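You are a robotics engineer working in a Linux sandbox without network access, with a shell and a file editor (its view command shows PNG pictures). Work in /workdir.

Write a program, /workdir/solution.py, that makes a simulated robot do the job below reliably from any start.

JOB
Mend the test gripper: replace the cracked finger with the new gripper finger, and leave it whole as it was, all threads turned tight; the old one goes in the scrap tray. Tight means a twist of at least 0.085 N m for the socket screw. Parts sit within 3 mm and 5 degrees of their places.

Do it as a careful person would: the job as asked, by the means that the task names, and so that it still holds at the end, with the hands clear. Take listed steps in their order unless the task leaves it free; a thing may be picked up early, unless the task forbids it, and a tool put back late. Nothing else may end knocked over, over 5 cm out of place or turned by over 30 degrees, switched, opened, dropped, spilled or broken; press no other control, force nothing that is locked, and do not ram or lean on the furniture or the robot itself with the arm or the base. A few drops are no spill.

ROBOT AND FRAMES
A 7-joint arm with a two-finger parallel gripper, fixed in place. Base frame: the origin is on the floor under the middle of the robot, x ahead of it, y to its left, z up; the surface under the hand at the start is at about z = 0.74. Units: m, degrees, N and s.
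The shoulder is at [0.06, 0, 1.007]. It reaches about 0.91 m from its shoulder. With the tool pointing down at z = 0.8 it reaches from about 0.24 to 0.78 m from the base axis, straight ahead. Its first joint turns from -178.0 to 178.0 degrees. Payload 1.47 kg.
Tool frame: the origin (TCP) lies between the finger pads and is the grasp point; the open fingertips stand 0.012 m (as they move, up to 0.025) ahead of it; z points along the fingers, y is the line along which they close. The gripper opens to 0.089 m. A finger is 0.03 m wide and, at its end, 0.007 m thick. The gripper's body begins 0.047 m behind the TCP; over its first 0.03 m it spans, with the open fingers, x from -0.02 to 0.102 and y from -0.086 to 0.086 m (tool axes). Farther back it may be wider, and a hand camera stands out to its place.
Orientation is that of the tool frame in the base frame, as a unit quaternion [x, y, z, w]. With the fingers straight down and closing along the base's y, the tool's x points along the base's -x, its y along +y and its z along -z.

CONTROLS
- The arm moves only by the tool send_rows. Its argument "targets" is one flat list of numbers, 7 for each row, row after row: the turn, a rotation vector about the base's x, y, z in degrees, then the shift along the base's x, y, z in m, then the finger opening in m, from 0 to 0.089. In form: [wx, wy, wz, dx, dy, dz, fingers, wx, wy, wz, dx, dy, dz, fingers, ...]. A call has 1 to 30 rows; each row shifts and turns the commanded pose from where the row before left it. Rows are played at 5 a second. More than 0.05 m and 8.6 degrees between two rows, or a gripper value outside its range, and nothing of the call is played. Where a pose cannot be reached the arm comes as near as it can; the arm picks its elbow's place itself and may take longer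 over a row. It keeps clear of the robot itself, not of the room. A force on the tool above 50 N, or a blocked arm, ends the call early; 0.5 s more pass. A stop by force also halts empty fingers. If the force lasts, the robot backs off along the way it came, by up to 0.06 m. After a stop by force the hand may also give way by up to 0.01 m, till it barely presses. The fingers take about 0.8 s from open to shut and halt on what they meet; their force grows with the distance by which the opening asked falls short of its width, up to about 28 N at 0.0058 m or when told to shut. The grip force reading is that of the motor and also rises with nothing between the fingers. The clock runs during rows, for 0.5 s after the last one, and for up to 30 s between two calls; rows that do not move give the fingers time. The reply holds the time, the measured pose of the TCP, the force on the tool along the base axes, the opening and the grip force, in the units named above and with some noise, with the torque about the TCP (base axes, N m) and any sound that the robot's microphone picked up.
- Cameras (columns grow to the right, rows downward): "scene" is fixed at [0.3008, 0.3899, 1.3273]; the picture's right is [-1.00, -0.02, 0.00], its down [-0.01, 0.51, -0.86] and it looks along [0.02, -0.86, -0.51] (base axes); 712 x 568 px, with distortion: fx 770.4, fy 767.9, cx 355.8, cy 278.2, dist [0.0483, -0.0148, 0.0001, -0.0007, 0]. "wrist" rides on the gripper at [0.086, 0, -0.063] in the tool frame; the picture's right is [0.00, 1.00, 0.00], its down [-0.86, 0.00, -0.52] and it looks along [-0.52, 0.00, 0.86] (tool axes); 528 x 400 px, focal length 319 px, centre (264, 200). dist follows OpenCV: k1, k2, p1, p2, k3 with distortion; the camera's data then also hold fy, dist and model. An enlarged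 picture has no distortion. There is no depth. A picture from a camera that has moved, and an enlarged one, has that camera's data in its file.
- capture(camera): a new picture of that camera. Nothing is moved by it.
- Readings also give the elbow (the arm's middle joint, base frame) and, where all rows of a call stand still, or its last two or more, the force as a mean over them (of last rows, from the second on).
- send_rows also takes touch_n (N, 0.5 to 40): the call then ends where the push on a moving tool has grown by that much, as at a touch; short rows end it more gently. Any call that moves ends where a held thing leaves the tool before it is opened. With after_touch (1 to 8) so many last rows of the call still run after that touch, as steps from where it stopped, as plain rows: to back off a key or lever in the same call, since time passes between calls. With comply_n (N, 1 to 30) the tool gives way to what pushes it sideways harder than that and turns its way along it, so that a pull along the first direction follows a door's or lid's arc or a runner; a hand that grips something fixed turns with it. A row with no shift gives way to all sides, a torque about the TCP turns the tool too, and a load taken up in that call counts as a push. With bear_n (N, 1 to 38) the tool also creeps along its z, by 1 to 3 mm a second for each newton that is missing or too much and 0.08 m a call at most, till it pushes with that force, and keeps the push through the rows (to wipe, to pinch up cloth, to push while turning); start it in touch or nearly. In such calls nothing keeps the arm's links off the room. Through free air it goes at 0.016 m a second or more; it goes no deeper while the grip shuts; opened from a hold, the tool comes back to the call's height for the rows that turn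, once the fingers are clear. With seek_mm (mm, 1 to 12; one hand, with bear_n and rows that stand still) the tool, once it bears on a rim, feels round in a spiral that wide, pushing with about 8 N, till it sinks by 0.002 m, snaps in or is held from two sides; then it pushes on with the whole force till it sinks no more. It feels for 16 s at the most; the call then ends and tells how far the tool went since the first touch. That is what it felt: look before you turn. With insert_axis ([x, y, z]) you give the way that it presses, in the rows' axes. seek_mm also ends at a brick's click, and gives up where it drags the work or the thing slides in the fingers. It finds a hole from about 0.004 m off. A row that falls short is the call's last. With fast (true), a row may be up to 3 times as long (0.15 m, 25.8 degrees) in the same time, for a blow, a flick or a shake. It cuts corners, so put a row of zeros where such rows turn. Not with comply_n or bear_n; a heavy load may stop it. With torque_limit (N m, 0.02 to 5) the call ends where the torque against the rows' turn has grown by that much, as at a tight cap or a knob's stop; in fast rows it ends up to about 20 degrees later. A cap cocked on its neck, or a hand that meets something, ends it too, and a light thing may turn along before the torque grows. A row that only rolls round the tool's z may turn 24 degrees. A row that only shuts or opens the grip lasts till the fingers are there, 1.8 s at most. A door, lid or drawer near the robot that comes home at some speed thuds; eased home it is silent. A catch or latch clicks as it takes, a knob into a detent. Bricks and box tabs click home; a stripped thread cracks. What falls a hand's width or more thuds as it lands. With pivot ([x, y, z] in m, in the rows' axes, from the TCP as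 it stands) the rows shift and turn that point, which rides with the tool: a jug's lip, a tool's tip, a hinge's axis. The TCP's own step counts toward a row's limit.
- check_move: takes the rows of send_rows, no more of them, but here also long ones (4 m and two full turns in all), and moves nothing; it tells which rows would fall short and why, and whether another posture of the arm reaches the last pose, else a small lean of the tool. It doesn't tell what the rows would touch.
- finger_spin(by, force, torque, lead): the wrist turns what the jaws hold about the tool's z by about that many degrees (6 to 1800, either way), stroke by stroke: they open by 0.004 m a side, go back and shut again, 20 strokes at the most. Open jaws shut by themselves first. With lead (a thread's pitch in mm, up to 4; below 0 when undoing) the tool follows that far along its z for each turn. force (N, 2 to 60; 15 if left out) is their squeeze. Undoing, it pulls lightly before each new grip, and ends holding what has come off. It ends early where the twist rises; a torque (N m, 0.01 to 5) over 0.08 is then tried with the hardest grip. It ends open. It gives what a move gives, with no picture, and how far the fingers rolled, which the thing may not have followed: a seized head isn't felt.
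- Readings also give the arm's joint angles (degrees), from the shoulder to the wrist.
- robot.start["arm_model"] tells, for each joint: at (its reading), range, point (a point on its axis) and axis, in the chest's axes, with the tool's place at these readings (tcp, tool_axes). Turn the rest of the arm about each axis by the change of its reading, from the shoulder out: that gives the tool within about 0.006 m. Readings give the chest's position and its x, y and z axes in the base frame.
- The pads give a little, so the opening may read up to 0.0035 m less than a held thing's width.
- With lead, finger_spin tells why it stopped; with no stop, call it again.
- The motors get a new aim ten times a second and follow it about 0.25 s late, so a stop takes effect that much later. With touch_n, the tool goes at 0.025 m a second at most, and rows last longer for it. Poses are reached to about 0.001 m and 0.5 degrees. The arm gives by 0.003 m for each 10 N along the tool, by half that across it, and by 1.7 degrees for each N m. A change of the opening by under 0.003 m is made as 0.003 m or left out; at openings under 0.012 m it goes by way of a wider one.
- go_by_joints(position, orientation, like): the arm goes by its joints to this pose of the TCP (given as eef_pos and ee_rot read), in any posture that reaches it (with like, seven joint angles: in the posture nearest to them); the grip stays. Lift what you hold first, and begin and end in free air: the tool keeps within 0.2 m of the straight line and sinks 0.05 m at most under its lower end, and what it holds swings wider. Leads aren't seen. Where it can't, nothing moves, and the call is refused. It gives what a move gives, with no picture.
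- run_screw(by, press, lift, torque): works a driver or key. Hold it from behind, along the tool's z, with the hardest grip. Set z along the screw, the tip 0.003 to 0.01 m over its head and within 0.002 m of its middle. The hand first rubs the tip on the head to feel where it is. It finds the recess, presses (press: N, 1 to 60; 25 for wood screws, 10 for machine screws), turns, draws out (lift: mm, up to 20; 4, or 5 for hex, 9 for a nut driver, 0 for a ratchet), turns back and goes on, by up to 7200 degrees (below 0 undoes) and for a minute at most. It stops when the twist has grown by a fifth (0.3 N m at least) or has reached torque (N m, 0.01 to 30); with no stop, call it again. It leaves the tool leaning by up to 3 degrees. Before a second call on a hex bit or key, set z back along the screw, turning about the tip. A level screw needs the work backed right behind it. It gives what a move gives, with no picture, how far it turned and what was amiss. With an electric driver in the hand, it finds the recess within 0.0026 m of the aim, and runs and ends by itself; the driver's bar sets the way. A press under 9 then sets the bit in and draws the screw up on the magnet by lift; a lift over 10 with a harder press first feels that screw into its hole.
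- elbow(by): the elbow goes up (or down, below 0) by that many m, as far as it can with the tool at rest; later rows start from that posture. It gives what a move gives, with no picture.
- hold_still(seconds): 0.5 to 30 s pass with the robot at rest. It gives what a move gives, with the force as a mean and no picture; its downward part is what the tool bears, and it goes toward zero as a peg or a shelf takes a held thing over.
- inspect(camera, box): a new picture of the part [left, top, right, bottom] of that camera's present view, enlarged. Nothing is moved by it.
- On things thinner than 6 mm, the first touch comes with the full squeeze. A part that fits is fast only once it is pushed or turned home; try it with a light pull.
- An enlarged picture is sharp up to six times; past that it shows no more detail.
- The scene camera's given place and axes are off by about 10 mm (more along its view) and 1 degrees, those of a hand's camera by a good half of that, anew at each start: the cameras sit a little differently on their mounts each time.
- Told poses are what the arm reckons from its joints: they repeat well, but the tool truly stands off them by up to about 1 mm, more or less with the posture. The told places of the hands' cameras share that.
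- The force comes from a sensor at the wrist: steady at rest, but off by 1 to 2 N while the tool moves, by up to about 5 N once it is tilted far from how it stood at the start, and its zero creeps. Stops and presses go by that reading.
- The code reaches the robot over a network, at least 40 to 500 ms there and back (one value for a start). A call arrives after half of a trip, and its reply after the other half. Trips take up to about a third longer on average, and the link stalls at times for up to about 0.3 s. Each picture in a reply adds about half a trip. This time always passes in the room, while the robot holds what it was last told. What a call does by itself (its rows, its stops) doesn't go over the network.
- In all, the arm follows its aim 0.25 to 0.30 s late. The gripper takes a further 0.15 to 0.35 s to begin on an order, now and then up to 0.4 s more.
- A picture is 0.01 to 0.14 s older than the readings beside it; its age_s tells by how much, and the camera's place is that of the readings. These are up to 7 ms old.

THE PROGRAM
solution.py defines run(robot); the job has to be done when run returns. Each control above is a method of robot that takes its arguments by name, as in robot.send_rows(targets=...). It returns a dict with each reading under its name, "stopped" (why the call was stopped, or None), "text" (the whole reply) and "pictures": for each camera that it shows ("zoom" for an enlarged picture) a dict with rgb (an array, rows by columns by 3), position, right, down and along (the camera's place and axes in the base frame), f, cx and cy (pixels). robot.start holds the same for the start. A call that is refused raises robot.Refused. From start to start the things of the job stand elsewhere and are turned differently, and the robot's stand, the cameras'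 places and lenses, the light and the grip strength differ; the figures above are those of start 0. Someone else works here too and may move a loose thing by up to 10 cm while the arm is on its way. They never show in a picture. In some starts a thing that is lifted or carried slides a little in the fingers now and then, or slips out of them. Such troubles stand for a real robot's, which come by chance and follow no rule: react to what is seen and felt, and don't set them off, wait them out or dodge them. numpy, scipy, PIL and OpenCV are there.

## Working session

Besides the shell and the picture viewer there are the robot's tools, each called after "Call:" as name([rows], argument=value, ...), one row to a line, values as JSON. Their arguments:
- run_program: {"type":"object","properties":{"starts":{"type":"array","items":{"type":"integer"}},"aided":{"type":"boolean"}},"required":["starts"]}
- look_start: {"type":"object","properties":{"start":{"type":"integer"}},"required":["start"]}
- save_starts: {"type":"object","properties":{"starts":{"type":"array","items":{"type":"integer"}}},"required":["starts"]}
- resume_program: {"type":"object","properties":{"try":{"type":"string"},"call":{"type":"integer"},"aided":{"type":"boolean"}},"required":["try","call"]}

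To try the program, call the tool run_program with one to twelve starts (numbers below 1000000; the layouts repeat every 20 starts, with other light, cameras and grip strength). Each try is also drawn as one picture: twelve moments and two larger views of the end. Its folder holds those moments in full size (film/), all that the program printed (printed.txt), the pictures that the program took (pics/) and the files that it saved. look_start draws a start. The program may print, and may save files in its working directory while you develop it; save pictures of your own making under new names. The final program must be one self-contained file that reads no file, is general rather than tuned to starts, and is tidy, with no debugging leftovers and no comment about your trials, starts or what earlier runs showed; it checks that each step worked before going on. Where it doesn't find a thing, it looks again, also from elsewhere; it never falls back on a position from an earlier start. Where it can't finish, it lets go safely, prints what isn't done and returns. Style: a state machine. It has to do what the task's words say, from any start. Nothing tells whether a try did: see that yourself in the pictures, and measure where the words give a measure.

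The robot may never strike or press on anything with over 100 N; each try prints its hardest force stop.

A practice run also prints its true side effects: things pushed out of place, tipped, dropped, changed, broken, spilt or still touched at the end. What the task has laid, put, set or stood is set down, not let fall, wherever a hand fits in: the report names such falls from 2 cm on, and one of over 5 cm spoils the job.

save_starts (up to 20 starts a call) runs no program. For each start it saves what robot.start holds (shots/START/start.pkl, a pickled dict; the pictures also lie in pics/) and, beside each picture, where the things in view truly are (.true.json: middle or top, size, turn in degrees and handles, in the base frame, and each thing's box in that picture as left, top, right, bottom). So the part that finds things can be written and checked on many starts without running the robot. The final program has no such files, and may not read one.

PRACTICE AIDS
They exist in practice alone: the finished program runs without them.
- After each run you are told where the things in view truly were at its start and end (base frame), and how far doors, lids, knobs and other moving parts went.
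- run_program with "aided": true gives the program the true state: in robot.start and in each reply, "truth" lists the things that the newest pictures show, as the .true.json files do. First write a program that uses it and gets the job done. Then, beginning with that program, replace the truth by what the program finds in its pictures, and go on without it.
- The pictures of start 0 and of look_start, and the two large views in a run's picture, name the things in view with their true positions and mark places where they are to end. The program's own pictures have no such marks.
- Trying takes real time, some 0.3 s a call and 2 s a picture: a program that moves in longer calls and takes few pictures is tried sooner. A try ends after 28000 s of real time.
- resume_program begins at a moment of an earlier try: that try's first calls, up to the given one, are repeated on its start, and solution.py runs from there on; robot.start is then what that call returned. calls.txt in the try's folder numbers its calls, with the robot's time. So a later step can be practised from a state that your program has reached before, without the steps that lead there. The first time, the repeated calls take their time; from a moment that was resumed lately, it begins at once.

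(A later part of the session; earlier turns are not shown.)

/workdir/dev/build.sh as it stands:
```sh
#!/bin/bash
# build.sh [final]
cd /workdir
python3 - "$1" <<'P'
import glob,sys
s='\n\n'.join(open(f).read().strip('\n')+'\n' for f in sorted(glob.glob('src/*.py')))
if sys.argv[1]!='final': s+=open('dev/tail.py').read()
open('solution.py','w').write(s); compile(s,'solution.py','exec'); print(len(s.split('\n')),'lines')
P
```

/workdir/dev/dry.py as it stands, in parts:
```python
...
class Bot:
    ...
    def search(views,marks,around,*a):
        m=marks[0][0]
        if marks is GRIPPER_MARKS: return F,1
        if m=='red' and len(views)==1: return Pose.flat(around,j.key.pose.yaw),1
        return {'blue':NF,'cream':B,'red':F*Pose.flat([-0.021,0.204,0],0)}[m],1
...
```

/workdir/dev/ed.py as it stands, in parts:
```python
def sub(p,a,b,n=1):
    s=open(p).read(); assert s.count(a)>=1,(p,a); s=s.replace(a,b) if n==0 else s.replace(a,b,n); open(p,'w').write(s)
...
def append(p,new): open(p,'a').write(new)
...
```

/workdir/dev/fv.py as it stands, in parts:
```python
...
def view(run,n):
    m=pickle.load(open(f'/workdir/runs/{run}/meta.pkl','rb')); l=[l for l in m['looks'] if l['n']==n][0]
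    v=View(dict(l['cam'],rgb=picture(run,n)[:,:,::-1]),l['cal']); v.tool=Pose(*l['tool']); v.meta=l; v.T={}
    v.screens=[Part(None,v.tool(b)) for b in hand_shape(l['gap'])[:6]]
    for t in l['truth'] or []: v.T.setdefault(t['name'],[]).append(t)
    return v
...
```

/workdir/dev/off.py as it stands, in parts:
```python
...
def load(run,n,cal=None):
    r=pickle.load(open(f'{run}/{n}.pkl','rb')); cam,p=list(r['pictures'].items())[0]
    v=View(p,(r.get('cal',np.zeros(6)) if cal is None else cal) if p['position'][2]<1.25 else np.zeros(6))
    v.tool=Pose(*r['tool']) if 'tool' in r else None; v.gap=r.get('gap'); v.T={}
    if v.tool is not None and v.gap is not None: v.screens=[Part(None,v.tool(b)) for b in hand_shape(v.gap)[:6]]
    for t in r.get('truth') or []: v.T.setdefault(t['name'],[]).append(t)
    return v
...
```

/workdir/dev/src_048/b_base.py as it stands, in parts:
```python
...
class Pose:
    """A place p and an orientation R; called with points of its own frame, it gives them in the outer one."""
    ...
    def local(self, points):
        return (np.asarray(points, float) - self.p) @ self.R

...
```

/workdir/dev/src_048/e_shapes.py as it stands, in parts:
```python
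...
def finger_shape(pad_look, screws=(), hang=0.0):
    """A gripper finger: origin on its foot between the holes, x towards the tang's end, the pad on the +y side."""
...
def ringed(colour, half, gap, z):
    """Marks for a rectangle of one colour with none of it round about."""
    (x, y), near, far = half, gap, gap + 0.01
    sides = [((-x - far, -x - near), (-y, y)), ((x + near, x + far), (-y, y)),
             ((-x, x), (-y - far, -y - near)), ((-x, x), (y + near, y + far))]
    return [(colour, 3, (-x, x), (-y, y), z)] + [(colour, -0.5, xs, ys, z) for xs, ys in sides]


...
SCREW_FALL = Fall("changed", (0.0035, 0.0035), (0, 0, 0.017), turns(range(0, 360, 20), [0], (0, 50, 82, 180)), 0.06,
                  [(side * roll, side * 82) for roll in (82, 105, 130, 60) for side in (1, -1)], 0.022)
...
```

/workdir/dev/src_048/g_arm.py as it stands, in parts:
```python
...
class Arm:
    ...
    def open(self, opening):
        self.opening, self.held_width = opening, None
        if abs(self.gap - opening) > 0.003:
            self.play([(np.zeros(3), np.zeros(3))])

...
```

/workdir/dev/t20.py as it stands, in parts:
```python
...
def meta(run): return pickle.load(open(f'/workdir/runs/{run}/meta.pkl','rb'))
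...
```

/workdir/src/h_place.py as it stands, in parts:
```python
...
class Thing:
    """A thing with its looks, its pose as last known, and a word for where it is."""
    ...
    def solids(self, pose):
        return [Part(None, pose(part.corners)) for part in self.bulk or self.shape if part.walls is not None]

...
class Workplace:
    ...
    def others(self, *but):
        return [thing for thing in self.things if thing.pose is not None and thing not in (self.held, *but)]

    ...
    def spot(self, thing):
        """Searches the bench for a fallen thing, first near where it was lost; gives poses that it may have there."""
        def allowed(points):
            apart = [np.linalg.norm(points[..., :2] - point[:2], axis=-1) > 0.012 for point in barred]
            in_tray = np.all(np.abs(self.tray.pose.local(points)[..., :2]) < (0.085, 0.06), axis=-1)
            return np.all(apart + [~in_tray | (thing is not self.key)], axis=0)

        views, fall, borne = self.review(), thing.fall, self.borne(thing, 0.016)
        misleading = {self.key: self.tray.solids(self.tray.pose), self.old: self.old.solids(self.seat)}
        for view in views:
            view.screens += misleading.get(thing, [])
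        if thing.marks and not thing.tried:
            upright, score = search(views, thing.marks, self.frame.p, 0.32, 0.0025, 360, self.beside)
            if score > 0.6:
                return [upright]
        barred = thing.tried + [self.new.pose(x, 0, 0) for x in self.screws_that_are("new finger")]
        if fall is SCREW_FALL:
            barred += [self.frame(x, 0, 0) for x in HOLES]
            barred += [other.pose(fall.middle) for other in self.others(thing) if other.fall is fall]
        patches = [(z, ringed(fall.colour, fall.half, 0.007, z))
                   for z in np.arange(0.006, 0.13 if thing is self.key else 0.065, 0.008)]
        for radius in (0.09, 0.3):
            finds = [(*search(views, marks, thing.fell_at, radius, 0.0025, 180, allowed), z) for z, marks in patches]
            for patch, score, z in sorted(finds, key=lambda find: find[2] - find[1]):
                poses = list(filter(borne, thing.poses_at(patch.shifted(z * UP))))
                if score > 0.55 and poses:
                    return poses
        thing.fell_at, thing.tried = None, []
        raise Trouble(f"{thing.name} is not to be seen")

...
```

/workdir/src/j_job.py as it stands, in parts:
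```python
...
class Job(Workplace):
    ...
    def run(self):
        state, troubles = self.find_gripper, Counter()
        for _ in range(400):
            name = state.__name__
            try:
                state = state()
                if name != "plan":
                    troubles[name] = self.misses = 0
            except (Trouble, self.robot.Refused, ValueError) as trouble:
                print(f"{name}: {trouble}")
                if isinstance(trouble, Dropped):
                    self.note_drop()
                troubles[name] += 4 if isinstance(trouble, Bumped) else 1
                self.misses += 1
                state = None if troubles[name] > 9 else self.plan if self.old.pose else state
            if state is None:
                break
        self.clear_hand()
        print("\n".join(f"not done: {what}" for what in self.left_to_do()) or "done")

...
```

```bash
cd /workdir; cat dev/fv.py; cat dev/lg.py | head -40; cat dev/t31.py | head -40; sed -n 105,129p src/e_shapes.py
```

```text
# fv.py RUN cols width n1 n2 ... : draws the last fit made with the picture of call n (n+ = best fit)
exec(open('/workdir/dev/off.py').read())
def picture(run,n):
    m=pickle.load(open(f'/workdir/runs/{run}/meta.pkl','rb')); i=[l['n'] for l in m['looks']].index(n)
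    return cv2.imread([f for f in sorted(glob.glob(f'/workdir/runs/{run}/pics/*.png'),key=lambda f:int(f.split('/')[-1].split('_')[0])) if '/000_' not in f and 'scene' not in f][i])
def view(run,n):
    m=pickle.load(open(f'/workdir/runs/{run}/meta.pkl','rb')); l=[l for l in m['looks'] if l['n']==n][0]
    v=View(dict(l['cam'],rgb=picture(run,n)[:,:,::-1]),l['cal']); v.tool=Pose(*l['tool']); v.meta=l; v.T={}
    v.screens=[Part(None,v.tool(b)) for b in hand_shape(l['gap'])[:6]]
    for t in l['truth'] or []: v.T.setdefault(t['name'],[]).append(t)
    return v
if __name__=='__main__':
    ims=[]; run=sys.argv[1]
    for a in sys.argv[4:]:
        if ':' in a: run,a=a.split(':')
        m=pickle.load(open(f'/workdir/runs/{run}/meta.pkl','rb'))
        n=int(a); im=cv2.resize(picture(run,n),None,fx=2,fy=2,interpolation=cv2.INTER_CUBIC)
        fs=[(f['share'],px) for f in m['fits'] for k,px in f['px'] if k==n]
        for f in fs[-3:]:
            for q in np.float32(f[1]): cv2.circle(im,tuple(int(round((c+0.5)*2-0.5)) for c in q),2,(0,255,255),-1)
        cv2.putText(im,f"{run[4:]} {n} {fs[-1][0]:.2f}" if fs else f'{run[4:]} {n}',(8,36),0,1.2,(255,0,255),2); ims.append(im)
    mont('/workdir/dev/m.png',ims,int(sys.argv[2]),int(sys.argv[3]))
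import json,sys,numpy as np
from scipy.spatial.transform import Rotation as Rot
run=sys.argv[1]; a,b=int(sys.argv[2]),int(sys.argv[3]); names=sys.argv[4:] 
for l in open(f'/workdir/runs/{run}/log.jsonl'):
    e=json.loads(l); r=e['reply']
    if not a<=e['n']<=b or 'eef_pos' not in r: continue
    R=Rot.from_quat(r['ee_rot']).as_matrix(); p=np.array(r['eef_pos'])
    opt={k:v for k,v in e['args'].items() if k not in('targets','position','orientation','like')}
    s=f"{e['n']} {e['tag'][:12]} t{r['t']} r{len(e['args'].get('targets',[]))//7} {' '.join(f'{k[:4]}={v}' for k,v in opt.items())} p{np.round(p*1000,1).tolist()} y{np.degrees(np.arctan2(R[1,0],R[0,0])):.0f} F{r['ft_force']} T{r['wrist_torque']} g{r['finger_gap']*1000:.1f}"
    for t in r.get('truth',[]):
        for n in names:
            if n=='q': continue
            if n.lstrip('@') in t['name']:
                c=np.array(t['centre']); s+=f" |{t['name'][:5]} {np.round(((c-p)@R if n[0]=='@' else c)*1000).astype(int).tolist()} y{t['yaw']:.0f} t{t['tilt']}"
    if 'q' in names: s+=' q'+str(r['joint angles'])
    odd=[x for x in r['text'].split('\n') if not x.startswith(('t:','eef_pos','ee_rot','ft_force','mean force','wrist_torque','finger_gap','grip_force','joint angles','elbow','joints allow','chest'))]
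    print(s,' '.join(odd)[:int(__import__('os').environ.get('W',90))])
exec(open('/workdir/dev/fv.py').read().split("if __name__")[0])
run='041_start155'; vs=[view(run,n) for n in (268,270)]; F=Pose(*vs[0].meta['frame'])
parts=screw_shape(); fall=SCREW_FALL; patch=F(-0.1706,-0.0059,0.006); res=[]
for yaw,roll in product(fall.yaws,fall.rolls):
    R=turn(UP,yaw+F.yaw-41)@turn([1,0,0],roll); st=Pose(patch-R@fall.middle,R)
    pose,q=fit_freely(vs,parts,[st],0,lambda p:True); res.append((q,yaw,roll,pose))
res.sort(key=lambda r:-r[0]); ims=[]
for q,y,r,p in res[:8]: print(round(q,2),y,r,np.round(p.R[2],2),np.round(F.local(p(0,0,0.0105))*1000,1),'low',round((p(np.concatenate([x.corners for x in parts]))[:,2].min()-BENCH)*1000,1))
best=[r for r in res if r[2]==82][0]; print(best[:3])
mont('/workdir/dev/m.png',[draw(v,best[3],parts) for v in vs],2,600)
ims=[]
for pose in (res[0][3],best[3]):
  for v in vs:
    im=draw(v)
    for look,pts,nr in outline(v,pose,parts):
        at=v.project(pose(pts)); px=np.median(v.pose.local(pose(pts))[:,2])/v.f
        out,s=find_edges(v,look,at,nr,max(2.0,0.0006/px))
        print(look,len(pts),'strong',(s>0.048).mean().round(2),'near',(np.abs(out*px)<0.0004).mean().round(2),'median strength',np.median(s).round(2),'px',round(px*1000,3))
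        for a,o,k in zip(at,out,s): cv2.circle(im,tuple(int(2*c) for c in a),3,(0,255,0) if k>0.048 and abs(o*px)<0.0004 else (0,255,255) if k>0.048 else (0,0,255),-1)
    ims.append(im[150:650,200:850])
mont('/workdir/dev/m.png',ims,4,400)
                ("bench", -1, (-0.065, -0.028), (-0.004, 0.008), 0.020),
                ("bench", 0.5, (-0.100, 0.025), (-0.026, -0.014), 0.010),
                ("bench", 0.5, (-0.055, 0.025), (0.014, 0.026), 0.010),
                ("bench", 0.3, (0.029, 0.040), (-0.010, 0.010), 0.010)]
BLOCK_MARKS = ringed("cream", (0.050, 0.022), 0.008, BLOCK_TOP)
STOWED_KEY_MARKS = [("red", 1.5, (KEY_HOLE - 0.006, KEY_HOLE + 0.006), (-0.024, 0.024), KEY_REST + KEY_LENGTH)]
TRAY_MARKS = ringed("red", (0.072, 0.047), 0.008, 0.028)


def turns(yaws, tilts, rolls):
    return [turn(UP, yaw) @ turn([0, 1, 0], tilt) @ turn([1, 0, 0], roll)
            for yaw, tilt, roll in product(yaws, tilts, rolls)]


# How a fallen thing is searched for: the colour and half size of the patch that it makes, the point of it that is
# in the middle of that patch, the orientations that it may have there, and how wide a view it needs.
# And how it is laid anew: pairs of its roll when let go and at rest, and the free margin that it needs.
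Fall = namedtuple("Fall", "colour half middle turns span layings margin")
KEY_FALL = Fall("red", (0.024, 0.007), (0, 0, KEY_LENGTH),
                turns([0], (0, -20, 20, -45, 45), range(0, 360, 12)) + turns(range(0, 360, 12), [73], [0]), 0.24,
                [(side * roll, side * 90) for roll in (90, 115, 140, 65, 50) for side in (1, -1)], 0.01)
SCREW_FALL = Fall("changed", (0.0035, 0.0035), (0, 0, 0.017), turns(range(0, 360, 20), [0], (0, 50, 82, 180)), 0.06,
                  [(side * roll, side * 82) for roll in (82, 105, 130, 60) for side in (1, -1)], 0.022)
FINGER_FALL = Fall("changed", (0.055, 0.008), (-0.035, 0, 0.009), turns((0, 180), (0, -14, 14), (0, 90, 180, 270)), 0.2,
                   [(0, 0), (43, 0), (-43, 0), (90, 90), (-90, -90), (133, 90), (-133, -90), (180, 180)], 0.01)
```

```bash
cd /workdir; export OMP_NUM_THREADS=1; cat > dev/t37.py <<'E'
exec(open('/workdir/dev/fv.py').read().split("if __name__")[0])
run='049_start17'
m=pickle.load(open(f'/workdir/runs/{run}/meta.pkl','rb'))
print([(l['n'],l['tag']) for l in m['looks'] if 336<l['n']<381])
ns=[l['n'] for l in m['looks'] if l['tag']=='take_new'][:2]
vs=[view(run,n) for n in (377,379)]
for v,n in zip(vs,ns): v.earlier=view(run,n)
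F=Pose(*vs[0].meta['frame'])
new=Thing('new','astray',finger_shape('blue'))
new.pose=Pose(*[f for f in m['fits'] if f['n']==370][-1]['pose'])
fall=SCREW_FALL
at=F(-0.08,-0.135,0)
for screened in (0,1):
    if screened:
        for v in vs: v.screens+=new.solids(new.pose)
    barred=[]
    for k in range(4):
        allowed=lambda pts: np.all([np.linalg.norm(pts[...,:2]-p[:2],axis=-1)>0.012 for p in barred+[np.zeros(3)]],axis=0)
        finds=[(*search(vs,ringed(fall.colour,fall.half,0.007,z),at,0.09,0.0025,180,allowed),z) for z in np.arange(0.006,0.065,0.008)]
        p,s,z=sorted(finds,key=lambda f:f[2]-f[1])[0]
        print(screened,np.round(F.local(p.p)*1000),round(s,2),round(z,3)); barred.append(p.p)
E
python3 dev/t37.py
```

```text
[(337, 'check_thing'), (339, 'take_new'), (341, 'take_new'), (343, 'take_new'), (353, 'check_thing'), (355, 'check_thing'), (357, 'check_thing'), (360, 'check_thing'), (362, 'check_thing'), (365, 'check_thing'), (367, 'check_thing'), (370, 'check_thing'), (372, 'check_thing'), (375, 'check_thing'), (377, 'check_thing'), (379, 'check_thing')]
0 [ -51. -134.    0.] 0.9 0.03
0 [-162. -137.    0.] 0.83 0.006
0 [ -68. -137.    0.] 0.84 0.022
0 [-138. -138.    0.] 0.87 0.062
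1 [ -86. -137.    0.] 0.95 0.062
1 [-100. -166.    0.] 0.88 0.006
1 [ -38. -168.    0.] 0.91 0.006
1 [ -92. -148.    0.] 0.79 0.038
```

```bash
cd /workdir; export OMP_NUM_THREADS=1; rm -rf dev/src_049; cp -r src dev/src_049; python3 - <<'E'
exec(open('/workdir/dev/ed.py').read())
sub(H,'''        for view in views:
            view.screens += misleading.get(thing, [])
''','''        strays = [solid for other in self.others(thing) if other.place == "astray"
                  for solid in other.solids(other.pose)]
        for view in views:
            view.screens += misleading.get(thing, []) + strays
''')
sub(J,"for _ in range(400):","for _ in range(600):")
sub(J,"troubles[name] += 4 if isinstance(trouble, Bumped) else 1","troubles[name] += 5 if isinstance(trouble, Bumped) else 1")
sub(J,"troubles[name] > 9","troubles[name] > 12")
E
cat dev/ed.py; grep -n "strays\|range(600\|troubles\[name\]" src/*.py; cat runs/049_start76/notes.txt | grep -n -B6 -A14 "not where" | cut -c1-140 | head -80
```

```text
def sub(p,a,b,n=1):
    s=open(p).read(); assert s.count(a)>=1,(p,a); s=s.replace(a,b) if n==0 else s.replace(a,b,n); open(p,'w').write(s)
def between(p,a,b,new):
    s=open(p).read(); i=s.index(a); j=s.index(b,i) if b else len(s); open(p,'w').write(s[:i]+new+s[j:])
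def append(p,new): open(p,'a').write(new)
A,B,D,E,F,G,H,I,J=('/workdir/src/'+x+'.py' for x in('a_head','b_base','d_fit','e_shapes','f_find','g_arm','h_place','i_key','j_job'))
src/h_place.py:389:        strays = [solid for other in self.others(thing) if other.place == "astray"
src/h_place.py:392:            view.screens += misleading.get(thing, []) + strays
src/j_job.py:19:        for _ in range(600):
src/j_job.py:24:                    troubles[name] = self.misses = 0
src/j_job.py:29:                troubles[name] += 5 if isinstance(trouble, Bumped) else 1
src/j_job.py:31:                state = None if troubles[name] > 12 else self.plan if self.old.pose else state
169-[485 t901]    key_place astray
170-[485 t901] FETCH_STRAY
171-[487 t912]    confirm the key's block [83.3, -163.7, 0.0] y-94.4 q0.92
172-[492 t943]    take the hex key hold [-0.5, -0.0, -30.0] [0.1, 0.0] pitch 0 
173-[497 t955]    lay [8.4, -123.6, 81.6] y-60
174-[497 t955] CHECK_THING
175:[502 t965] !! Trouble the hex key is not where it seemed to be q0.42 s0.19
176-[502 t965] CHECK_THING
177-[508 t993]    spot the hex key [-26.3, -149.4, 6.0] y140 n51
178-[512 t1005]    locate the hex key mid [-28.3, -149.0, 51.2] up [-0.01, -0.0, -1.0] y141.0 q0.97
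179-[512 t1005]    key_place astray
180-[512 t1005] FETCH_STRAY
181-[514 t1012]    confirm the key's block [83.2, -163.7, 0.0] y-94.5 q0.92
182-[523 t1049]    take the hex key hold [-0.4, 0.0, -30.3] [0.2, -0.0] pitch 0 
183-[528 t1060]    lay [8.4, -123.6, 81.6] y-60
184-[528 t1060] CHECK_THING
185:[533 t1070] !! Trouble the hex key is not where it seemed to be q0.32 s0.25
186-[533 t1070] CHECK_THING
187-[539 t1099]    spot the hex key [-38.9, -151.0, 6.0] y60 n51
188-[544 t1113]    locate the hex key mid [-39.7, -149.4, 50.5] up [0.0, 0.0, -1.0] y62.1 q0.94
189-[544 t1113]    key_place astray
190-[544 t1113] UNWIND
191-[550 t1129] FETCH_STRAY
192-[552 t1132]    confirm the key's block [83.1, -163.8, 0.0] y-94.6 q0.99
193-[558 t1167]    take the hex key hold [0.2, -0.0, -30.0] [-0.2, 0.0] pitch 0 
194-[564 t1184]    lay [-70.0, -116.9, 48.8] y120
195-[564 t1184] CHECK_THING
196:[569 t1195] !! Trouble the hex key is not where it seemed to be q0.31 s0.25
197-[569 t1195] CHECK_THING
198-[574 t1221]    spot the hex key [-108.8, -140.3, 6.0] y-0 n51
199-[578 t1234]    locate the hex key mid [-110.0, -140.5, 50.1] up [0.0, 0.0, -1.0] y0.7 q0.93
200-[578 t1234]    key_place astray
201-[578 t1234] FETCH_STRAY
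202-[580 t1241]    confirm the key's block [83.3, -163.4, 0.0] y-94.5 q0.95
203-[585 t1281]    take the hex key hold [-0.5, -0.0, -30.4] [-0.1, 0.0] pitch 0 
204-[592 t1299]    lay [-70.0, -116.9, 48.8] y120
205-[592 t1299] CHECK_THING
206-[598 t1311]    locate the hex key mid [-102.3, -135.3, 7.3] up [-0.01, -1.0, 0.0] y120.2 q0.97
207-[598 t1311]    key_place astray
208-[598 t1311] FETCH_STRAY
209-[601 t1319]    confirm the key's block [83.3, -163.8, 0.0] y-94.6 q0.99
210-[606 t1329]    take the hex key hold [28.4, 0.0, 59.2] [-40.7, -0.0] pitch 45 
```

```bash
cd /workdir; cat src/a_head.py; sed -n 1,60p src/b_base.py; cat src/g_arm.py
```

```text
"""Mends the test gripper: its cracked finger is swapped for the new one.

Both screws are undone with the hex key and moved over into the new finger, the cracked finger goes into the scrap
tray, the new one is laid in its channel, and the screws are turned tight. Lengths are in m, angles in degrees.
"""
from collections import Counter, namedtuple
from contextlib import suppress
from functools import cache, partial
from itertools import cycle, islice, product

import cv2
import numpy as np
from scipy.optimize import least_squares
from scipy.spatial import ConvexHull
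from scipy.spatial.transform import Rotation

BENCH = 0.74            # height of the bench top
BENCH_EDGE = -0.21      # how far the bench surely reaches in front of the test gripper's screws
WALL = -0.32            # how far it is surely free to their right, where a wall stands
ELBOW_LIMIT = -0.15     # how far to that side the elbow may go
ELBOW_DRIFT = 0.008     # how far the elbow may wander in one row
LEAFLET_FRONT, LEAFLET_STRIPS = 0.16, 10    # how far it is free behind them; the leaflet's foot is sought in strips
CHANNEL = 0.028         # floor of the finger's channel, over the bench
TANG = 0.010            # thickness of a finger where the screws go through it
HOLES = (-0.013, 0.013)  # where they do, along the finger
FINGER_WIDTH = 0.020
SCREW_LENGTH, HEAD, HEAD_WIDTH, SHANK_WIDTH = 0.021, 0.006, 0.010, 0.006
SOCKET = 0.0037         # how deep the key goes into a screw
PITCH = 0.001
THREAD = 1800           # a screw's turn from seated to free
KEY_LENGTH = 0.093      # from the tip to the middle of the handle
HANDLE_LENGTH, HANDLE_WIDTH, HANDLE_HEIGHT, SHAFT_WIDTH = 0.056, 0.016, 0.018, 0.005
KEY_REST = 0.006        # the tip's height when the key stands in its block
BLOCK_TOP, KEY_HOLE = 0.032, 0.026
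TIGHT = 0.2             # N m, well above the twist that is asked for
OPEN, SHUT = 0.089, 0.0
FINGERTIP = 0.025       # ahead of the TCP, with the hand nearly shut
PAD = 0.015             # half the width of a pad
PLAY, SNUG = 0.015, 0.007   # how much wider than a thing the hand opens for it: as a rule, and at the least
ROOM = 0.004            # the hand keeps this far from the sides of things
HOVER = 0.011           # a held thing stays this far over things until it is lowered by feel
BACK_OFF = 0.003
WRIST_LIMIT, WRIST_RADIUS = 170, 0.06
WRIST_BACK, STRETCH = 0.269, 0.722   # the wrist lies this far behind the TCP, and this far from the shoulder at most
SEAT = BENCH + CHANNEL + TANG + HEAD    # top of a seated screw
FREE = THREAD / 360 * PITCH             # how much higher a free one stands


class Trouble(Exception):
    """A step did not go as planned."""


class Dropped(Trouble):
    """The thing in the hand is gone."""


class Bumped(Trouble):
    """The arm has run into something."""


def first(candidates, test):
    return next((candidate for candidate in candidates if test(candidate)), None)


def sure(choice):
    if choice is None:
        raise Trouble("the hand cannot get there")
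    return choice

# ---------------------------------------------------------------- geometry

UP = np.array([0.0, 0.0, 1.0])


def unit(v):
    return np.asarray(v, float) / np.linalg.norm(v)


def turn(axis, degrees):
    """Rotation matrix about an axis."""
    return Rotation.from_rotvec(unit(axis) * degrees, degrees=True).as_matrix()


def turn_between(start, end):
    """Rotation vector, in degrees, from one orientation to another."""
    return Rotation.from_matrix(end @ start.T).as_rotvec(degrees=True)


def heading(v):
    return float(np.degrees(np.arctan2(v[1], v[0])))


def wrap(degrees, period=360.0):
    return (degrees + period / 2) % period - period / 2


def tool_down(yaw, pitch=0.0):
    """Fingers down, tool x heading along yaw; a pitch above 0 swings the fingers towards that heading."""
    return turn(UP, yaw) @ np.diag([1.0, -1.0, -1.0]) @ turn([0, 1, 0], pitch)


class Pose:
    """A place p and an orientation R; called with points of its own frame, it gives them in the outer one."""

    def __init__(self, p, R):
        self.p, self.R = np.array(p, float), np.array(R, float)

    @classmethod
    def flat(cls, p, yaw):
        return cls(p, turn(UP, yaw))

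    def __call__(self, *points):
        return np.asarray(points if len(points) == 3 else points[0], float) @ self.R.T + self.p

    def __mul__(self, inner):
        return Pose(self(inner.p), self.R @ inner.R)

    def inverse(self):
        return Pose(-self.p @ self.R, self.R.T)

    def local(self, points):
        return (np.asarray(points, float) - self.p) @ self.R

    def shifted(self, by):
        return Pose(self.p + by, self.R)

    def nudged(self, six):
        """Turned (radians) and shifted in its own axes."""

# ---------------------------------------------------------------- the arm and its camera

class Arm:
    """Moves the tool. Raises when a move ends in a way that was not asked for."""

    def __init__(self, robot):
        self.robot, start, model = robot, robot.start, robot.start["arm_model"]
        chest = Pose(start["chest position"], np.transpose(start["chest axes"]))
        self.joints = list(zip(chest(np.array(model["point"])), np.array(model["axis"]) @ chest.R.T, model["at"]))
        self.limits = np.transpose(model["range"])
        self.shoulder = np.array([*self.joints[0][0][:2], self.joints[1][0][2]])
        self.home = chest * Pose(model["tcp"], Rotation.from_matrix(np.transpose(model["tool_axes"])).as_matrix())
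        self.opening = min(OPEN, start["finger_gap"])
        self.held_width = None
        self.gearing = 1.0      # the tool's turn for each degree of the wrist; the elbow makes up the rest
        self.zero = 0.0         # the upward force as it reads in free air; it creeps
        self.note(start)

    def note(self, reply, aim=None):
        """Takes in a reply. Rows start from the commanded pose, so that is kept track of beside the measured one."""
        self.pose = Pose(reply["eef_pos"], Rotation.from_quat(reply["ee_rot"]).as_matrix())
        self.gap, self.elbow = reply["finger_gap"], np.array(reply["elbow"])
        self.force, self.torque = reply["ft_force"][2], reply["wrist_torque"]
        self.upper_arm, self.wrist = reply["joint angles"][2], reply["joint angles"][6]
        if aim is None or np.linalg.norm(aim.p - self.pose.p) > 0.0015:
            self.aim = self.pose
        else:
            halfway = Rotation.from_rotvec(turn_between(aim.R, self.pose.R) / 2, degrees=True).as_matrix()
            self.aim = Pose((aim.p + self.pose.p) / 2, halfway @ aim.R)

    def play(self, steps, **options):
        """Plays steps of (turn, shift); tells whether a stop that was asked for ended them."""
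        if len(steps) > 30:
            return self.play(steps[:30], **options) or self.play(steps[30:], **options)
        targets = [float(value) for spin, shift in steps for value in (*spin, *shift, self.opening)]
        reply, aim = self.robot.send_rows(targets=targets, **options), self.aim
        for spin, shift in steps:
            aim = Pose(aim.p + shift, Rotation.from_rotvec(spin, degrees=True).as_matrix() @ aim.R)
        stop = reply["stopped"] or ""
        self.note(reply, None if stop or "bear_n" in options else aim)
        if self.held_width and ("left the tool" in stop or self.gap < self.held_width - 0.0035):
            raise Dropped("it slipped out of the fingers")
        if "out of reach" in reply["text"]:
            raise Trouble("a pose was out of reach")
        if stop and "asked" not in stop:
            raise Bumped(stop)
        return bool(stop)

    def tare(self):
        self.zero = self.force

    def reading(self, push):
        """What the force reads while the tool pushes down so hard."""
        return max(1.0, float(push + self.zero))

    def press(self, push, shifts):
        """Makes some shifts while creeping down, until the tool pushes so hard."""
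        self.play([(np.zeros(3), shift) for shift in shifts], bear_n=self.reading(push), insert_axis=[0, 0, -1])

    def bearing(self, point):
        return heading(np.asarray(point) - self.shoulder)

    def within_reach(self, pose):
        """A pose, drawn in towards the robot if the arm is too short for it."""
        wrist = pose(0, 0, -WRIST_BACK) - self.shoulder
        outward, beyond = unit(wrist * [1, 1, 0]), np.hypot(*wrist[:2]) - np.sqrt(STRETCH ** 2 - wrist[2] ** 2)
        if beyond < -0.04:
            return pose
        nearer = (pose.shifted(-by * outward) for by in max(0.0, beyond) + np.arange(0, 0.05, 0.004))
        return first(nearer, lambda pose: self.posture(pose.shifted(0.002 * outward)) is not None) or pose

    def path(self, start, goal, step):
        """Poses along a straight line, one for each row; the wrist turns the way that keeps it in its range."""
        swing = wrap(goal.yaw - start.yaw)
        if abs(swing) > 8:
            before, after = self.bearing(start.p), self.bearing(goal.p)
            wound = self.wrist if start is self.aim else 0
            swing = wrap(after - before) - wrap(after - goal.yaw) + wound + wrap(before - start.yaw - wound)
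        lean = turn(UP, -start.yaw) @ start.R
        tilt = turn_between(lean, turn(UP, -goal.yaw) @ goal.R)
        rows = max(np.linalg.norm(goal.p - start.p) / step, (abs(swing) + np.linalg.norm(tilt)) / 7.5, 1)
        poses = [Pose(start.p + share * (goal.p - start.p), turn(UP, start.yaw + share * swing)
                      @ Rotation.from_rotvec(share * tilt, degrees=True).as_matrix() @ lean)
                 for share in np.linspace(0, 1, int(np.ceil(rows)) + 1)]
        return [self.within_reach(pose) for pose in poses]

    def move(self, *goals, step=0.03, touch=None):
        """Goes straight from pose to pose; with touch (N), tells whether it met something on the way."""
        poses = [self.aim]
        for goal in goals:
            poses += self.path(poses[-1], goal, step)[1:]
        steps = [(turn_between(a.R, b.R), b.p - a.p) for a, b in zip(poses, poses[1:])]
        return self.play(steps, **({"touch_n": touch} if touch else {}))

    def shift(self, by, step=0.02, touch=None):
        return self.move(self.aim.shifted(by), step=step, touch=touch)

    def probe(self, aside, down):
        """Steps aside, goes down to a touch, and backs off it."""
        rows, still = int(down / 0.003) + 1, np.zeros(3)
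        steps = [(still, aside)] + [(still, -down / rows * UP)] * rows + [(still, BACK_OFF * UP)]
        return self.play(steps, touch_n=3, after_touch=1)

    def settle(self, goal, point=(0, 0, 0)):
        """Goes to a pose nearby, bringing a point of the tool frame as exactly as the joints' steps allow."""
        self.move(goal, step=0.02)
        for _ in range(4):
            miss = (goal(point) - self.pose(point)) * [1, 1, 0]
            if np.linalg.norm(miss) < 0.0005:
                break
            self.shift(0.7 * miss)

    def twist(self, degrees, per_row, **options):
        """Turns about the vertical, anticlockwise from above; rows over 8 degrees need an upright tool."""
        rows, wrist = int(np.ceil(abs(degrees) / per_row)) or 1, self.wrist
        axis = UP if per_row <= 8 else -self.aim.R[:, 2]
        stopped = self.play([(axis * degrees / rows, np.zeros(3))] * rows, **options)
        if abs(self.wrist - wrist) > 140 and not stopped:
            self.gearing = float(np.clip(abs(degrees / (self.wrist - wrist)), 1, 1.08))
        return stopped

    def wrist_room(self, sense):
        """How far the tool can still turn, anticlockwise (+1) or clockwise (-1)."""
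        return (WRIST_LIMIT + sense * self.wrist) * self.gearing

    def sides(self):
        """Left (+1) and right (-1), first the side to which the hand is turned."""
        return sorted((1, -1), key=lambda side: side * self.wrist)

    def grip(self, width):
        """Shuts the hand; tells whether it then holds something of that width."""
        self.opening = SHUT
        with suppress(Bumped):      # a stop is also told when the thing springs out of the shutting hand
            self.play([(np.zeros(3), np.zeros(3))])
        self.held_width = width if -0.003 < self.gap - width < 0.002 else None
        return self.held_width is not None

    def open(self, opening):
        self.opening, self.held_width = opening, None
        if abs(self.gap - opening) > 0.003:
            self.play([(np.zeros(3), np.zeros(3))])

    def raise_elbow(self):
        """Brings the elbow back up if it has wandered to the side; the tool stays."""
        side = unit(np.cross(UP, self.pose(0, 0, -WRIST_BACK) - self.shoulder))
        if abs((self.elbow - self.shoulder) @ side) > 0.05:
            self.note(self.robot.elbow(by=0.3))

    def unwind(self, goal):
        """Goes to a pose high over the bench, ending with the elbow up and the forearm untwisted."""
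        for stages_left in range(4, 0, -1):
            self.raise_elbow()
            self.play([(np.zeros(3), (goal.p - self.aim.p) / stages_left / 5)] * 5)
        bearing = self.bearing(goal.p)
        like = [bearing, 0.0, 0.0, 105.0, 0.0, 75.0, wrap(bearing - goal.yaw)]
        self.note(self.robot.go_by_joints(position=goal.p.tolist(), like=like,
                                          orientation=Rotation.from_matrix(goal.R).as_quat().tolist()))

    def posture(self, goal):
        """Joint angles that reach a pose with the elbow up, or None."""
        bearing = self.bearing(goal.p)
        angles = np.array([bearing, 10, 0, 115, 0, 55, wrap(bearing - goal.yaw)])
        ease = np.array([1, 1, 0.1, 1, 1, 1, 1])
        for _ in range(25):
            link, axes = Pose(np.zeros(3), np.eye(3)), []
            for (point, axis, zero), angle in zip(self.joints, angles):
                axes.append((link(point), link.R @ axis))
                swing = turn(axis, angle - zero)
                link = link * Pose(point - swing @ point, swing)
            tool = link * self.home
            miss = np.r_[goal.p - tool.p, 0.3 * np.radians(turn_between(tool.R, goal.R))]
            if np.linalg.norm(miss) < 0.0005:
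                return angles
            slopes = np.column_stack([np.r_[np.cross(axis, tool.p - point), 0.3 * axis] for point, axis in axes]) * ease
            change = np.degrees(slopes.T @ np.linalg.solve(slopes @ slopes.T + 1e-4 * np.eye(6), miss)) * ease
            angles = np.clip(angles + change * min(1, 25 / np.abs(change).max()), *self.limits)
        return None

    def reaches(self, *goals):
        """Whether the poses can be taken with some reach to spare and the wrist well away from lying straight."""
        for goal in goals:
            angles = self.posture(goal.shifted(turn(UP, self.bearing(goal.p)) @ [0.006, 0, 0]))
            if angles is None or angles[5] < 10 or abs(angles[4]) > 75 or abs(angles[6]) > WRIST_LIMIT - 1:
                return False
        return True


class Eye:
    """The hand's camera."""

    def __init__(self, robot, arm):
        self.robot, self.arm = robot, arm
        self.whole = View(robot.start["pictures"]["wrist"])
        self.mount = arm.pose.inverse() * self.whole.told
        self.error = np.zeros(6)

    @property
    def pose(self):
        return (self.arm.pose * self.mount).nudged(self.error)

    def look(self, at=None, width=None):
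        """A new view: the whole picture, or an enlarged one that spans `width` at a point."""
        if at is None:
            picture = self.robot.capture(camera="wrist")["pictures"]["wrist"]
        else:
            self.whole.pose = self.pose
            full = np.array(self.whole.rgb.shape[1::-1])
            size = full * np.clip(width / self.whole.pose.local(at)[2] * self.whole.f / full[0], 1 / 6, 0.95)
            corner = np.clip(self.whole.project(at) - size / 2, 0, full - size)
            frame = [int(value) for value in (*corner, *(corner + size))]
            picture = self.robot.inspect(camera="wrist", box=frame)["pictures"]["zoom"]
        view = View(picture, self.error)
        view.screens = [Part(None, self.arm.pose(corners)) for corners in hand_shape(self.arm.gap)[:6]]
        return view
```

```bash
cd /workdir; export OMP_NUM_THREADS=1; awk 'length>120 {print FILENAME": "FNR}' src/*.py; dev/build.sh; timeout 400 python3 dev/dry.py 2>&1 | tail -8; dev/build.sh final; python3 -m pyflakes solution.py 2>&1 | head; grep -n "open(\|pickle\|truth\|DEV\|print(" solution.py
```

```text
2322 lines
12 t871 turn_new <[-0.14  0.  ],-90> <-0,0> <0,0> finish [] 0 []
13 t808 <0,5> <-0,5> finish [] 0 []
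14 t807 <0,22> <0,22> finish [] 0 []
15 t862 turn_new <[-0.16 -0.2 ],-120> <0,-3> <-0,-3> finish [] 0 []
16 t814 <0,-4> <0,-4> finish [] 0 []
17 t822 <0,-1> <-0,-1> finish [] 0 []
18 t853 turn_new <[-0.07 -0.2 ],-120> <-0,12> <-0,12> finish [] 0 []
19 t832 <10,0> <10,0> finish [] 0 []
2215 lines
python3.13: No module named pyflakes
764:    def open(self, opening):
1022:        self.arm.open(opening)
1036:            self.arm.open(opening)
1071:        self.arm.open(opening)
1646:                print(f"{name}: {trouble}")
1655:        print("\n".join(f"not done: {what}" for what in self.left_to_do()) or "done")
2062:        self.arm.open(HEAD_WIDTH + 0.003)
2064:        self.arm.open(HEAD_WIDTH + SNUG)
2207:            print(f"clear_hand: {trouble}")
```

```bash
cd /workdir; cat src/i_key.py src/h_zgrips.py
```

```text
# ---------------------------------------------------------------- working the screws with the key

UNDO, DO_UP = 1, -1     # senses of turning, anticlockwise from above


class Driver:
    """Turns a screw stroke by stroke. Between strokes the key stands in the socket while the hand swings back."""

    def __init__(self, work, screw, sense):
        self.work, self.arm, self.screw, self.sense = work, work.arm, screw, sense
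        self.top = screw.pose(0, 0, SCREW_LENGTH)
        self.loose = self.top[2] > SEAT + 0.3 * FREE
        self.deepest = min(0.008, self.top[2] - SEAT + HEAD - 0.0006)     # any deeper, and the tip is beside the head
        self.low, self.high = self.offsets()
        self.turned = 0.0

    def socket(self):
        """Where the key's tip should be by now."""
        top = np.clip(self.top[2] + self.sense * self.turned / 360 * PITCH, SEAT, SEAT + FREE)
        return np.array([*self.top[:2], top - SOCKET])

    def key_yaw(self, offset):
        """The key's heading when the tool heads some degrees off straight out."""
        return self.arm.bearing(self.top) + offset - self.work.hold.yaw

    def offsets(self):
        """The ends of the longest run of tool headings at which the key can stand upright on the screw."""
        fits, runs = self.work.fitting(HANDLE_WIDTH), [[]]
        for offset in range(-150, 151, 15):
            if fits(self.work.tool_for(Pose.flat(self.top, self.key_yaw(offset)))):
                runs[-1].append(offset)
            else:
                runs.append([])
        run = max(runs, key=len)
        if len(run) < 6:
            raise Trouble("there is no room to turn the key")
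        return run[0], run[-1]

    def aim(self, yaw):
        """Brings the tip over the screw, and measures the head from there."""
        work = self.work
        work.travel(work.tool_for(Pose.flat(self.top + HOVER * UP, yaw)))
        view, guess = work.look(self.top, 0.04), Pose(self.top - SCREW_LENGTH * UP, np.eye(3))
        screw, share = fit_shape([view], screw_shape()[:1], lambda d: guess.shifted([*d, 0]), 2, 0.002)
        if share > 0.6:
            self.top = screw(0, 0, SCREW_LENGTH)

    def room(self, way):
        """How far the key can turn one way, in the hold in which it has been brought."""
        return min(self.high + self.arm.wrist if way > 0 else -self.arm.wrist - self.low, self.arm.wrist_room(way))

    def swing(self, degrees):
        """Turns the key about its tip while pressing it down; tells whether the twist rose."""
        pivot, force = (self.work.held_pose().p - self.arm.pose.p).tolist(), self.arm.reading(4)
        return self.arm.twist(degrees, 7.5, bear_n=force, insert_axis=[0, 0, -1], pivot=pivot, torque_limit=0.12)

    def depth(self):
        return self.top[2] - self.work.held_pose().p[2]

    def feel(self):
        """Presses the key on and turns it to and fro, until it has sunk in and drives; gives how deep it is."""
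        for _ in range(4):
            self.arm.press(4, np.zeros((4, 3)))
            if self.depth() > -0.003 or self.arm.force > self.arm.reading(2):
                break
        way = DO_UP if self.room(DO_UP) > 60 else UNDO
        for swings in range(6):
            way, sunk = way if self.room(way) > 30 else -way, swings > 0 and self.depth() > 0.0027
            stiff = self.swing(way * min(40 if sunk else 75, self.room(way)))
            if stiff or sunk or not 0.0006 < self.depth() < self.deepest:
                break
        return self.depth()

    def enter(self):
        """Sets the key into the socket. A loose screw is at once turned as far as the hand goes."""
        work, far_end = self.work, self.low if self.sense == UNDO else self.high
        yaw = self.key_yaw(far_end if self.loose else np.clip(-self.arm.wrist, self.low, self.high))
        work.gauge_key(yaw)
        self.aim(yaw)
        for hop in HOPS[:7]:
            work.settle(Pose.flat(self.top + 0.7 * hop + 0.008 * UP, yaw))
            depth = self.feel()
            if 0.0027 < depth < self.deepest:
                self.top[2] -= max(0.0, depth - 0.0045)
                if self.loose:
                    self.swing(self.sense * self.room(self.sense))
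                    self.count(abs(self.arm.wrist + far_end))
                return
            self.arm.shift(0.012 * UP)
            if not -0.001 < depth < 0.0027:
                break
            work.travel(work.tool_for(Pose.flat(self.top + HOVER * UP, yaw)))
        self.screw.fumbles += 1
        raise Trouble(f"the key did not go into {self.screw.name}")

    def count(self, degrees):
        self.turned += degrees
        self.screw.pose = Pose(self.socket() + (SOCKET - SCREW_LENGTH) * UP, self.screw.pose.R)

    def let_go(self):
        """Leaves the key standing and raises the hand clear of it."""
        self.work.let_go(self.work.held_pose(), OPEN)
        self.arm.move(Pose(self.socket() + (KEY_LENGTH + 0.03) * UP, tool_down(self.arm.pose.yaw)))
        self.arm.tare()

    def regrip(self, skew):
        """Takes hold of the handle as far back as the wrist goes; the closing jaws may turn it by up to `skew`."""
        work, arm, sense = self.work, self.arm, self.sense
        self.let_go()

        def swing_back():
            room = arm.wrist_room(-sense)
            ahead = (sense * (arm.pose.yaw - work.key.pose.yaw) - room) % 180
            back = room if ahead <= skew else room - (180 - ahead)
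            if abs(back) > 3:
                arm.twist(-sense * back, 24)

        swing_back()
        key = work.see_standing_key(self.socket(), SOCKET)
        leaning = not standing(key, 3.5)
        skew = 4 if leaning else skew
        swing_back()
        upright = Pose.flat(self.socket(), key.yaw + wrap(arm.pose.yaw - key.yaw, 180))
        if leaning:
            grip = key_grip(key, wrap(arm.pose.yaw - upright.yaw))
            arm.move(grip.nudged([0, 0, 0, 0, 0, -0.03]), grip, step=0.01)
            work.grasp(work.key, HANDLE_WIDTH)
            arm.move(work.tool_for(upright), step=0.004)
        else:
            arm.move(Pose(self.socket() + KEY_LENGTH * UP, tool_down(arm.pose.yaw)), step=0.015)
            work.key.pose = upright.nudged([0, -key.R[2, 0], 0, 0, 0, 0])
            work.grasp(work.key, HANDLE_WIDTH)
        self.turned += sense * wrap(upright.yaw - key.yaw)

    def stroke(self, degrees, per_row, limit):
        """Turns by so much at most, as far as the wrist goes; tells whether the twist rose by `limit` before."""
        wrist, degrees = self.arm.wrist, min(degrees, self.arm.wrist_room(self.sense))
        stiff = self.arm.twist(self.sense * degrees, per_row, bear_n=self.arm.reading(3), torque_limit=limit)
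        self.count(abs(self.arm.wrist - wrist) * self.arm.gearing)
        return stiff

    def undo(self):
        """Runs the screw out; tells whether it is free.

        A screw that is nearly free would not hold the key up. So the last stroke begins well before that, and the key
        is not let go at all in a screw that is loose already.
        """
        needed = (SEAT + FREE - self.top[2]) / PITCH * 360 + 50
        while needed - self.turned > 230 and not self.loose:
            self.regrip(26)
            room = self.arm.wrist_room(UNDO)
            if self.stroke(max(20, room - 180) if 50 < needed - self.turned - room < 180 else room, 24, 0.6):
                raise Trouble(f"{self.screw.name} does not turn")
        return self.turned >= needed

    def do_up(self):
        """Runs the screw in, more gently near its seat, and then pulls it tight."""
        brisk = (self.top[2] - SEAT) / PITCH * 360 - 450
        while self.turned < brisk + 1800:
            early = self.turned < brisk
            self.regrip(26 if early else 4)
            if self.stroke(360, 24 if early else 12, 0.12):
                for _ in range(8):
                    if abs(self.arm.torque[2]) < TIGHT and self.arm.wrist_room(self.sense) > 0:
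                        self.arm.twist(self.sense * 4, 4)
                if abs(self.arm.torque[2]) >= TIGHT:
                    self.arm.twist(-self.sense * 6, 6)
                    return True
        raise Trouble(f"{self.screw.name} does not come tight")

# ---------------------------------------------------------------- ways of holding things

KEY_GRIP = Pose([0, 0, KEY_LENGTH], np.diag([1.0, -1.0, -1.0]))    # the usual hold: tool frame in the key's frame
SCREW_GRIPS = dict(zip(HOLES, (-0.003, 0.002)))     # where along the pads each screw is held, clear of its neighbours
ANY_PITCH = (0, 20, 45, -20)


def standing(pose, degrees):
    return pose.R[2, 2] > np.cos(np.radians(degrees))


def levelled(rod, up=UP):
    """The pose of a screw or the key, rolled about its own axis so that its x axis is level."""
    x = np.cross(rod.R[:, 2], up) + 0.01 * rod.R[:, 0]
    return Pose(rod.p, np.column_stack([unit(x), np.cross(rod.R[:, 2], unit(x)), rod.R[:, 2]]))


def key_grip(key, flip=0, pitch=0):
    """The tool's pose for holding the key by its handle."""
    return key * KEY_GRIP * Pose(np.zeros(3), turn(UP, flip) @ turn([0, 1, 0], pitch))


def handle_grips(key, yaw):
    """All such poses, the upright ones first, and of those the one that heads nearest to yaw."""
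    flips = sorted((0, 180), key=lambda flip: abs(wrap(key.yaw + flip - yaw)))
    return [key_grip(key, flip, pitch) for pitch in (0, 10, 15, 20, 25, -10) for flip in flips]


def finger_grip(finger):
    """The tool's pose for holding an upright finger by its sides, high enough to clear the channel's walls."""
    return holding(finger(-0.041, 0, 0.007), (0, 0, FINGERTIP), finger.yaw)


def screw_grip(finger, x):
    """The tool's pose for holding a screw that stands free in a finger's hole."""
    return holding(finger(x, 0, TANG + 0.0012), (SCREW_GRIPS[x], 0, FINGERTIP), finger.yaw)


def pinches(points, yaws, width, inset, pitches=ANY_PITCH):
    """Grips (pose, width) on some points, `inset` from the pads' edges. Pitched pads use their lower corner."""
    return [(holding(point, (x, 0, FINGERTIP - inset), yaw + flip, pitch), width) for pitch in pitches
            for x in ((0, inset - PAD, PAD - inset) if pitch == 0 else [np.sign(pitch) * (inset - PAD)])
            for point, yaw, flip in product(points, yaws, (0, 180))]


def finger_grips(finger):
    """Grips across a finger that lies in any way, the deep ones near its middle first."""
    on_side, grips = abs(finger.R[2, 2]) < 0.7, []
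    spots = (-0.041, -0.055, -0.03, -0.009, -0.07, 0.012, -0.085) if on_side else (-0.041, -0.026, -0.009, 0.012, 0.026)
    for (depth, pitch), x in product(((0.013, 0), (0.013, 15), (0.013, 30), (0.006, 0), (0.008, 15)), spots):
        thickness, taper = TANG if x > -0.012 else FINGER_WIDTH, np.interp(x, (-0.099, -0.04), (0.0045, -0.01))
        section = finger(box([x], (taper, 0.01), (0, thickness)))
        low, high = section[:, 2].min(), section[:, 2].max()
        tips = [*section.mean(0)[:2], max(high - depth, low + 0.004) + PAD * np.sin(np.radians(pitch))]
        grips += [(holding(tips, (0, 0, FINGERTIP), finger.yaw + flip, pitch), thickness if on_side else FINGER_WIDTH)
                  for flip in (0, 180)]
    return grips


def sparing(point, margin, grips):
    """Those of some grips whose pads stay off a point."""
    return [(pose, width) for pose, width in grips
            if abs(pose.local(point)[0]) > PAD + margin or pose.local(point)[2] > FINGERTIP + margin + 0.002]


def raising_key_grips(key):
    """Grips with which the key can be stood up."""
    if standing(key, 45):
        return [(pose, HANDLE_WIDTH) for pose in handle_grips(key, 0)]
    return pinches([key(0, 0, 0.054)], [key.yaw + 90], SHAFT_WIDTH, 0.005, (45, 55, 35))


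def moving_key_grips(key):
    """Grips with which the key can at least be moved: on its shaft, and along and across its handle."""
    shaft = [key(0, 0, z) for z in (0.05, 0.058, 0.04, 0.03, 0.02, 0.01, 0.004)]
    ends = [key(x, 0, KEY_LENGTH) for x in (-0.024, 0.024)]
    return (sparing(key(0, 0, KEY_LENGTH - 0.021), 0.003, pinches(shaft, [key.yaw + 90], SHAFT_WIDTH, 0.005))
            + pinches([key(0, 0, KEY_LENGTH)], [key.yaw + 90], HANDLE_LENGTH, 0.008)
            + pinches(ends, [key.yaw], HANDLE_HEIGHT, 0.006, [0])[:4] * int(abs(key.R[2, 2]) < 0.4))


def raising_screw_grips(screw):
    """Grips with which a screw can be stood up."""
    head = screw(0, 0, SCREW_LENGTH - HEAD / 4)
    if standing(screw, 20):
        return pinches([head], range(0, 180, 15), HEAD_WIDTH, 0.005, [0])[:24]
    return pinches([head], [screw.yaw + 90], HEAD_WIDTH, 0.004, (65, 60))


def moving_screw_grips(screw):
    """Grips with which a screw can at least be moved: across its head, from end to end, or across its shank."""
    if abs(screw.R[2, 2]) > 0.9:
        return pinches([screw(0, 0, 0.005)], range(0, 180, 30), SHANK_WIDTH, 0.005)
    head, middle, tip = (screw(0, 0, z) for z in (SCREW_LENGTH - HEAD / 2, SCREW_LENGTH / 2, 0.004))
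    beside = [middle + side * 0.0025 * screw.R[:, 0] for side in (1, -1)]
    return (pinches([head], [screw.yaw + 90], HEAD_WIDTH, 0.004)
            + pinches([middle, *beside], [screw.yaw], SCREW_LENGTH, 0.0035, (0, 15, -15))
            + sparing(head, 0.006, pinches([tip], [screw.yaw + 90], SHANK_WIDTH, 0.0025)))
```

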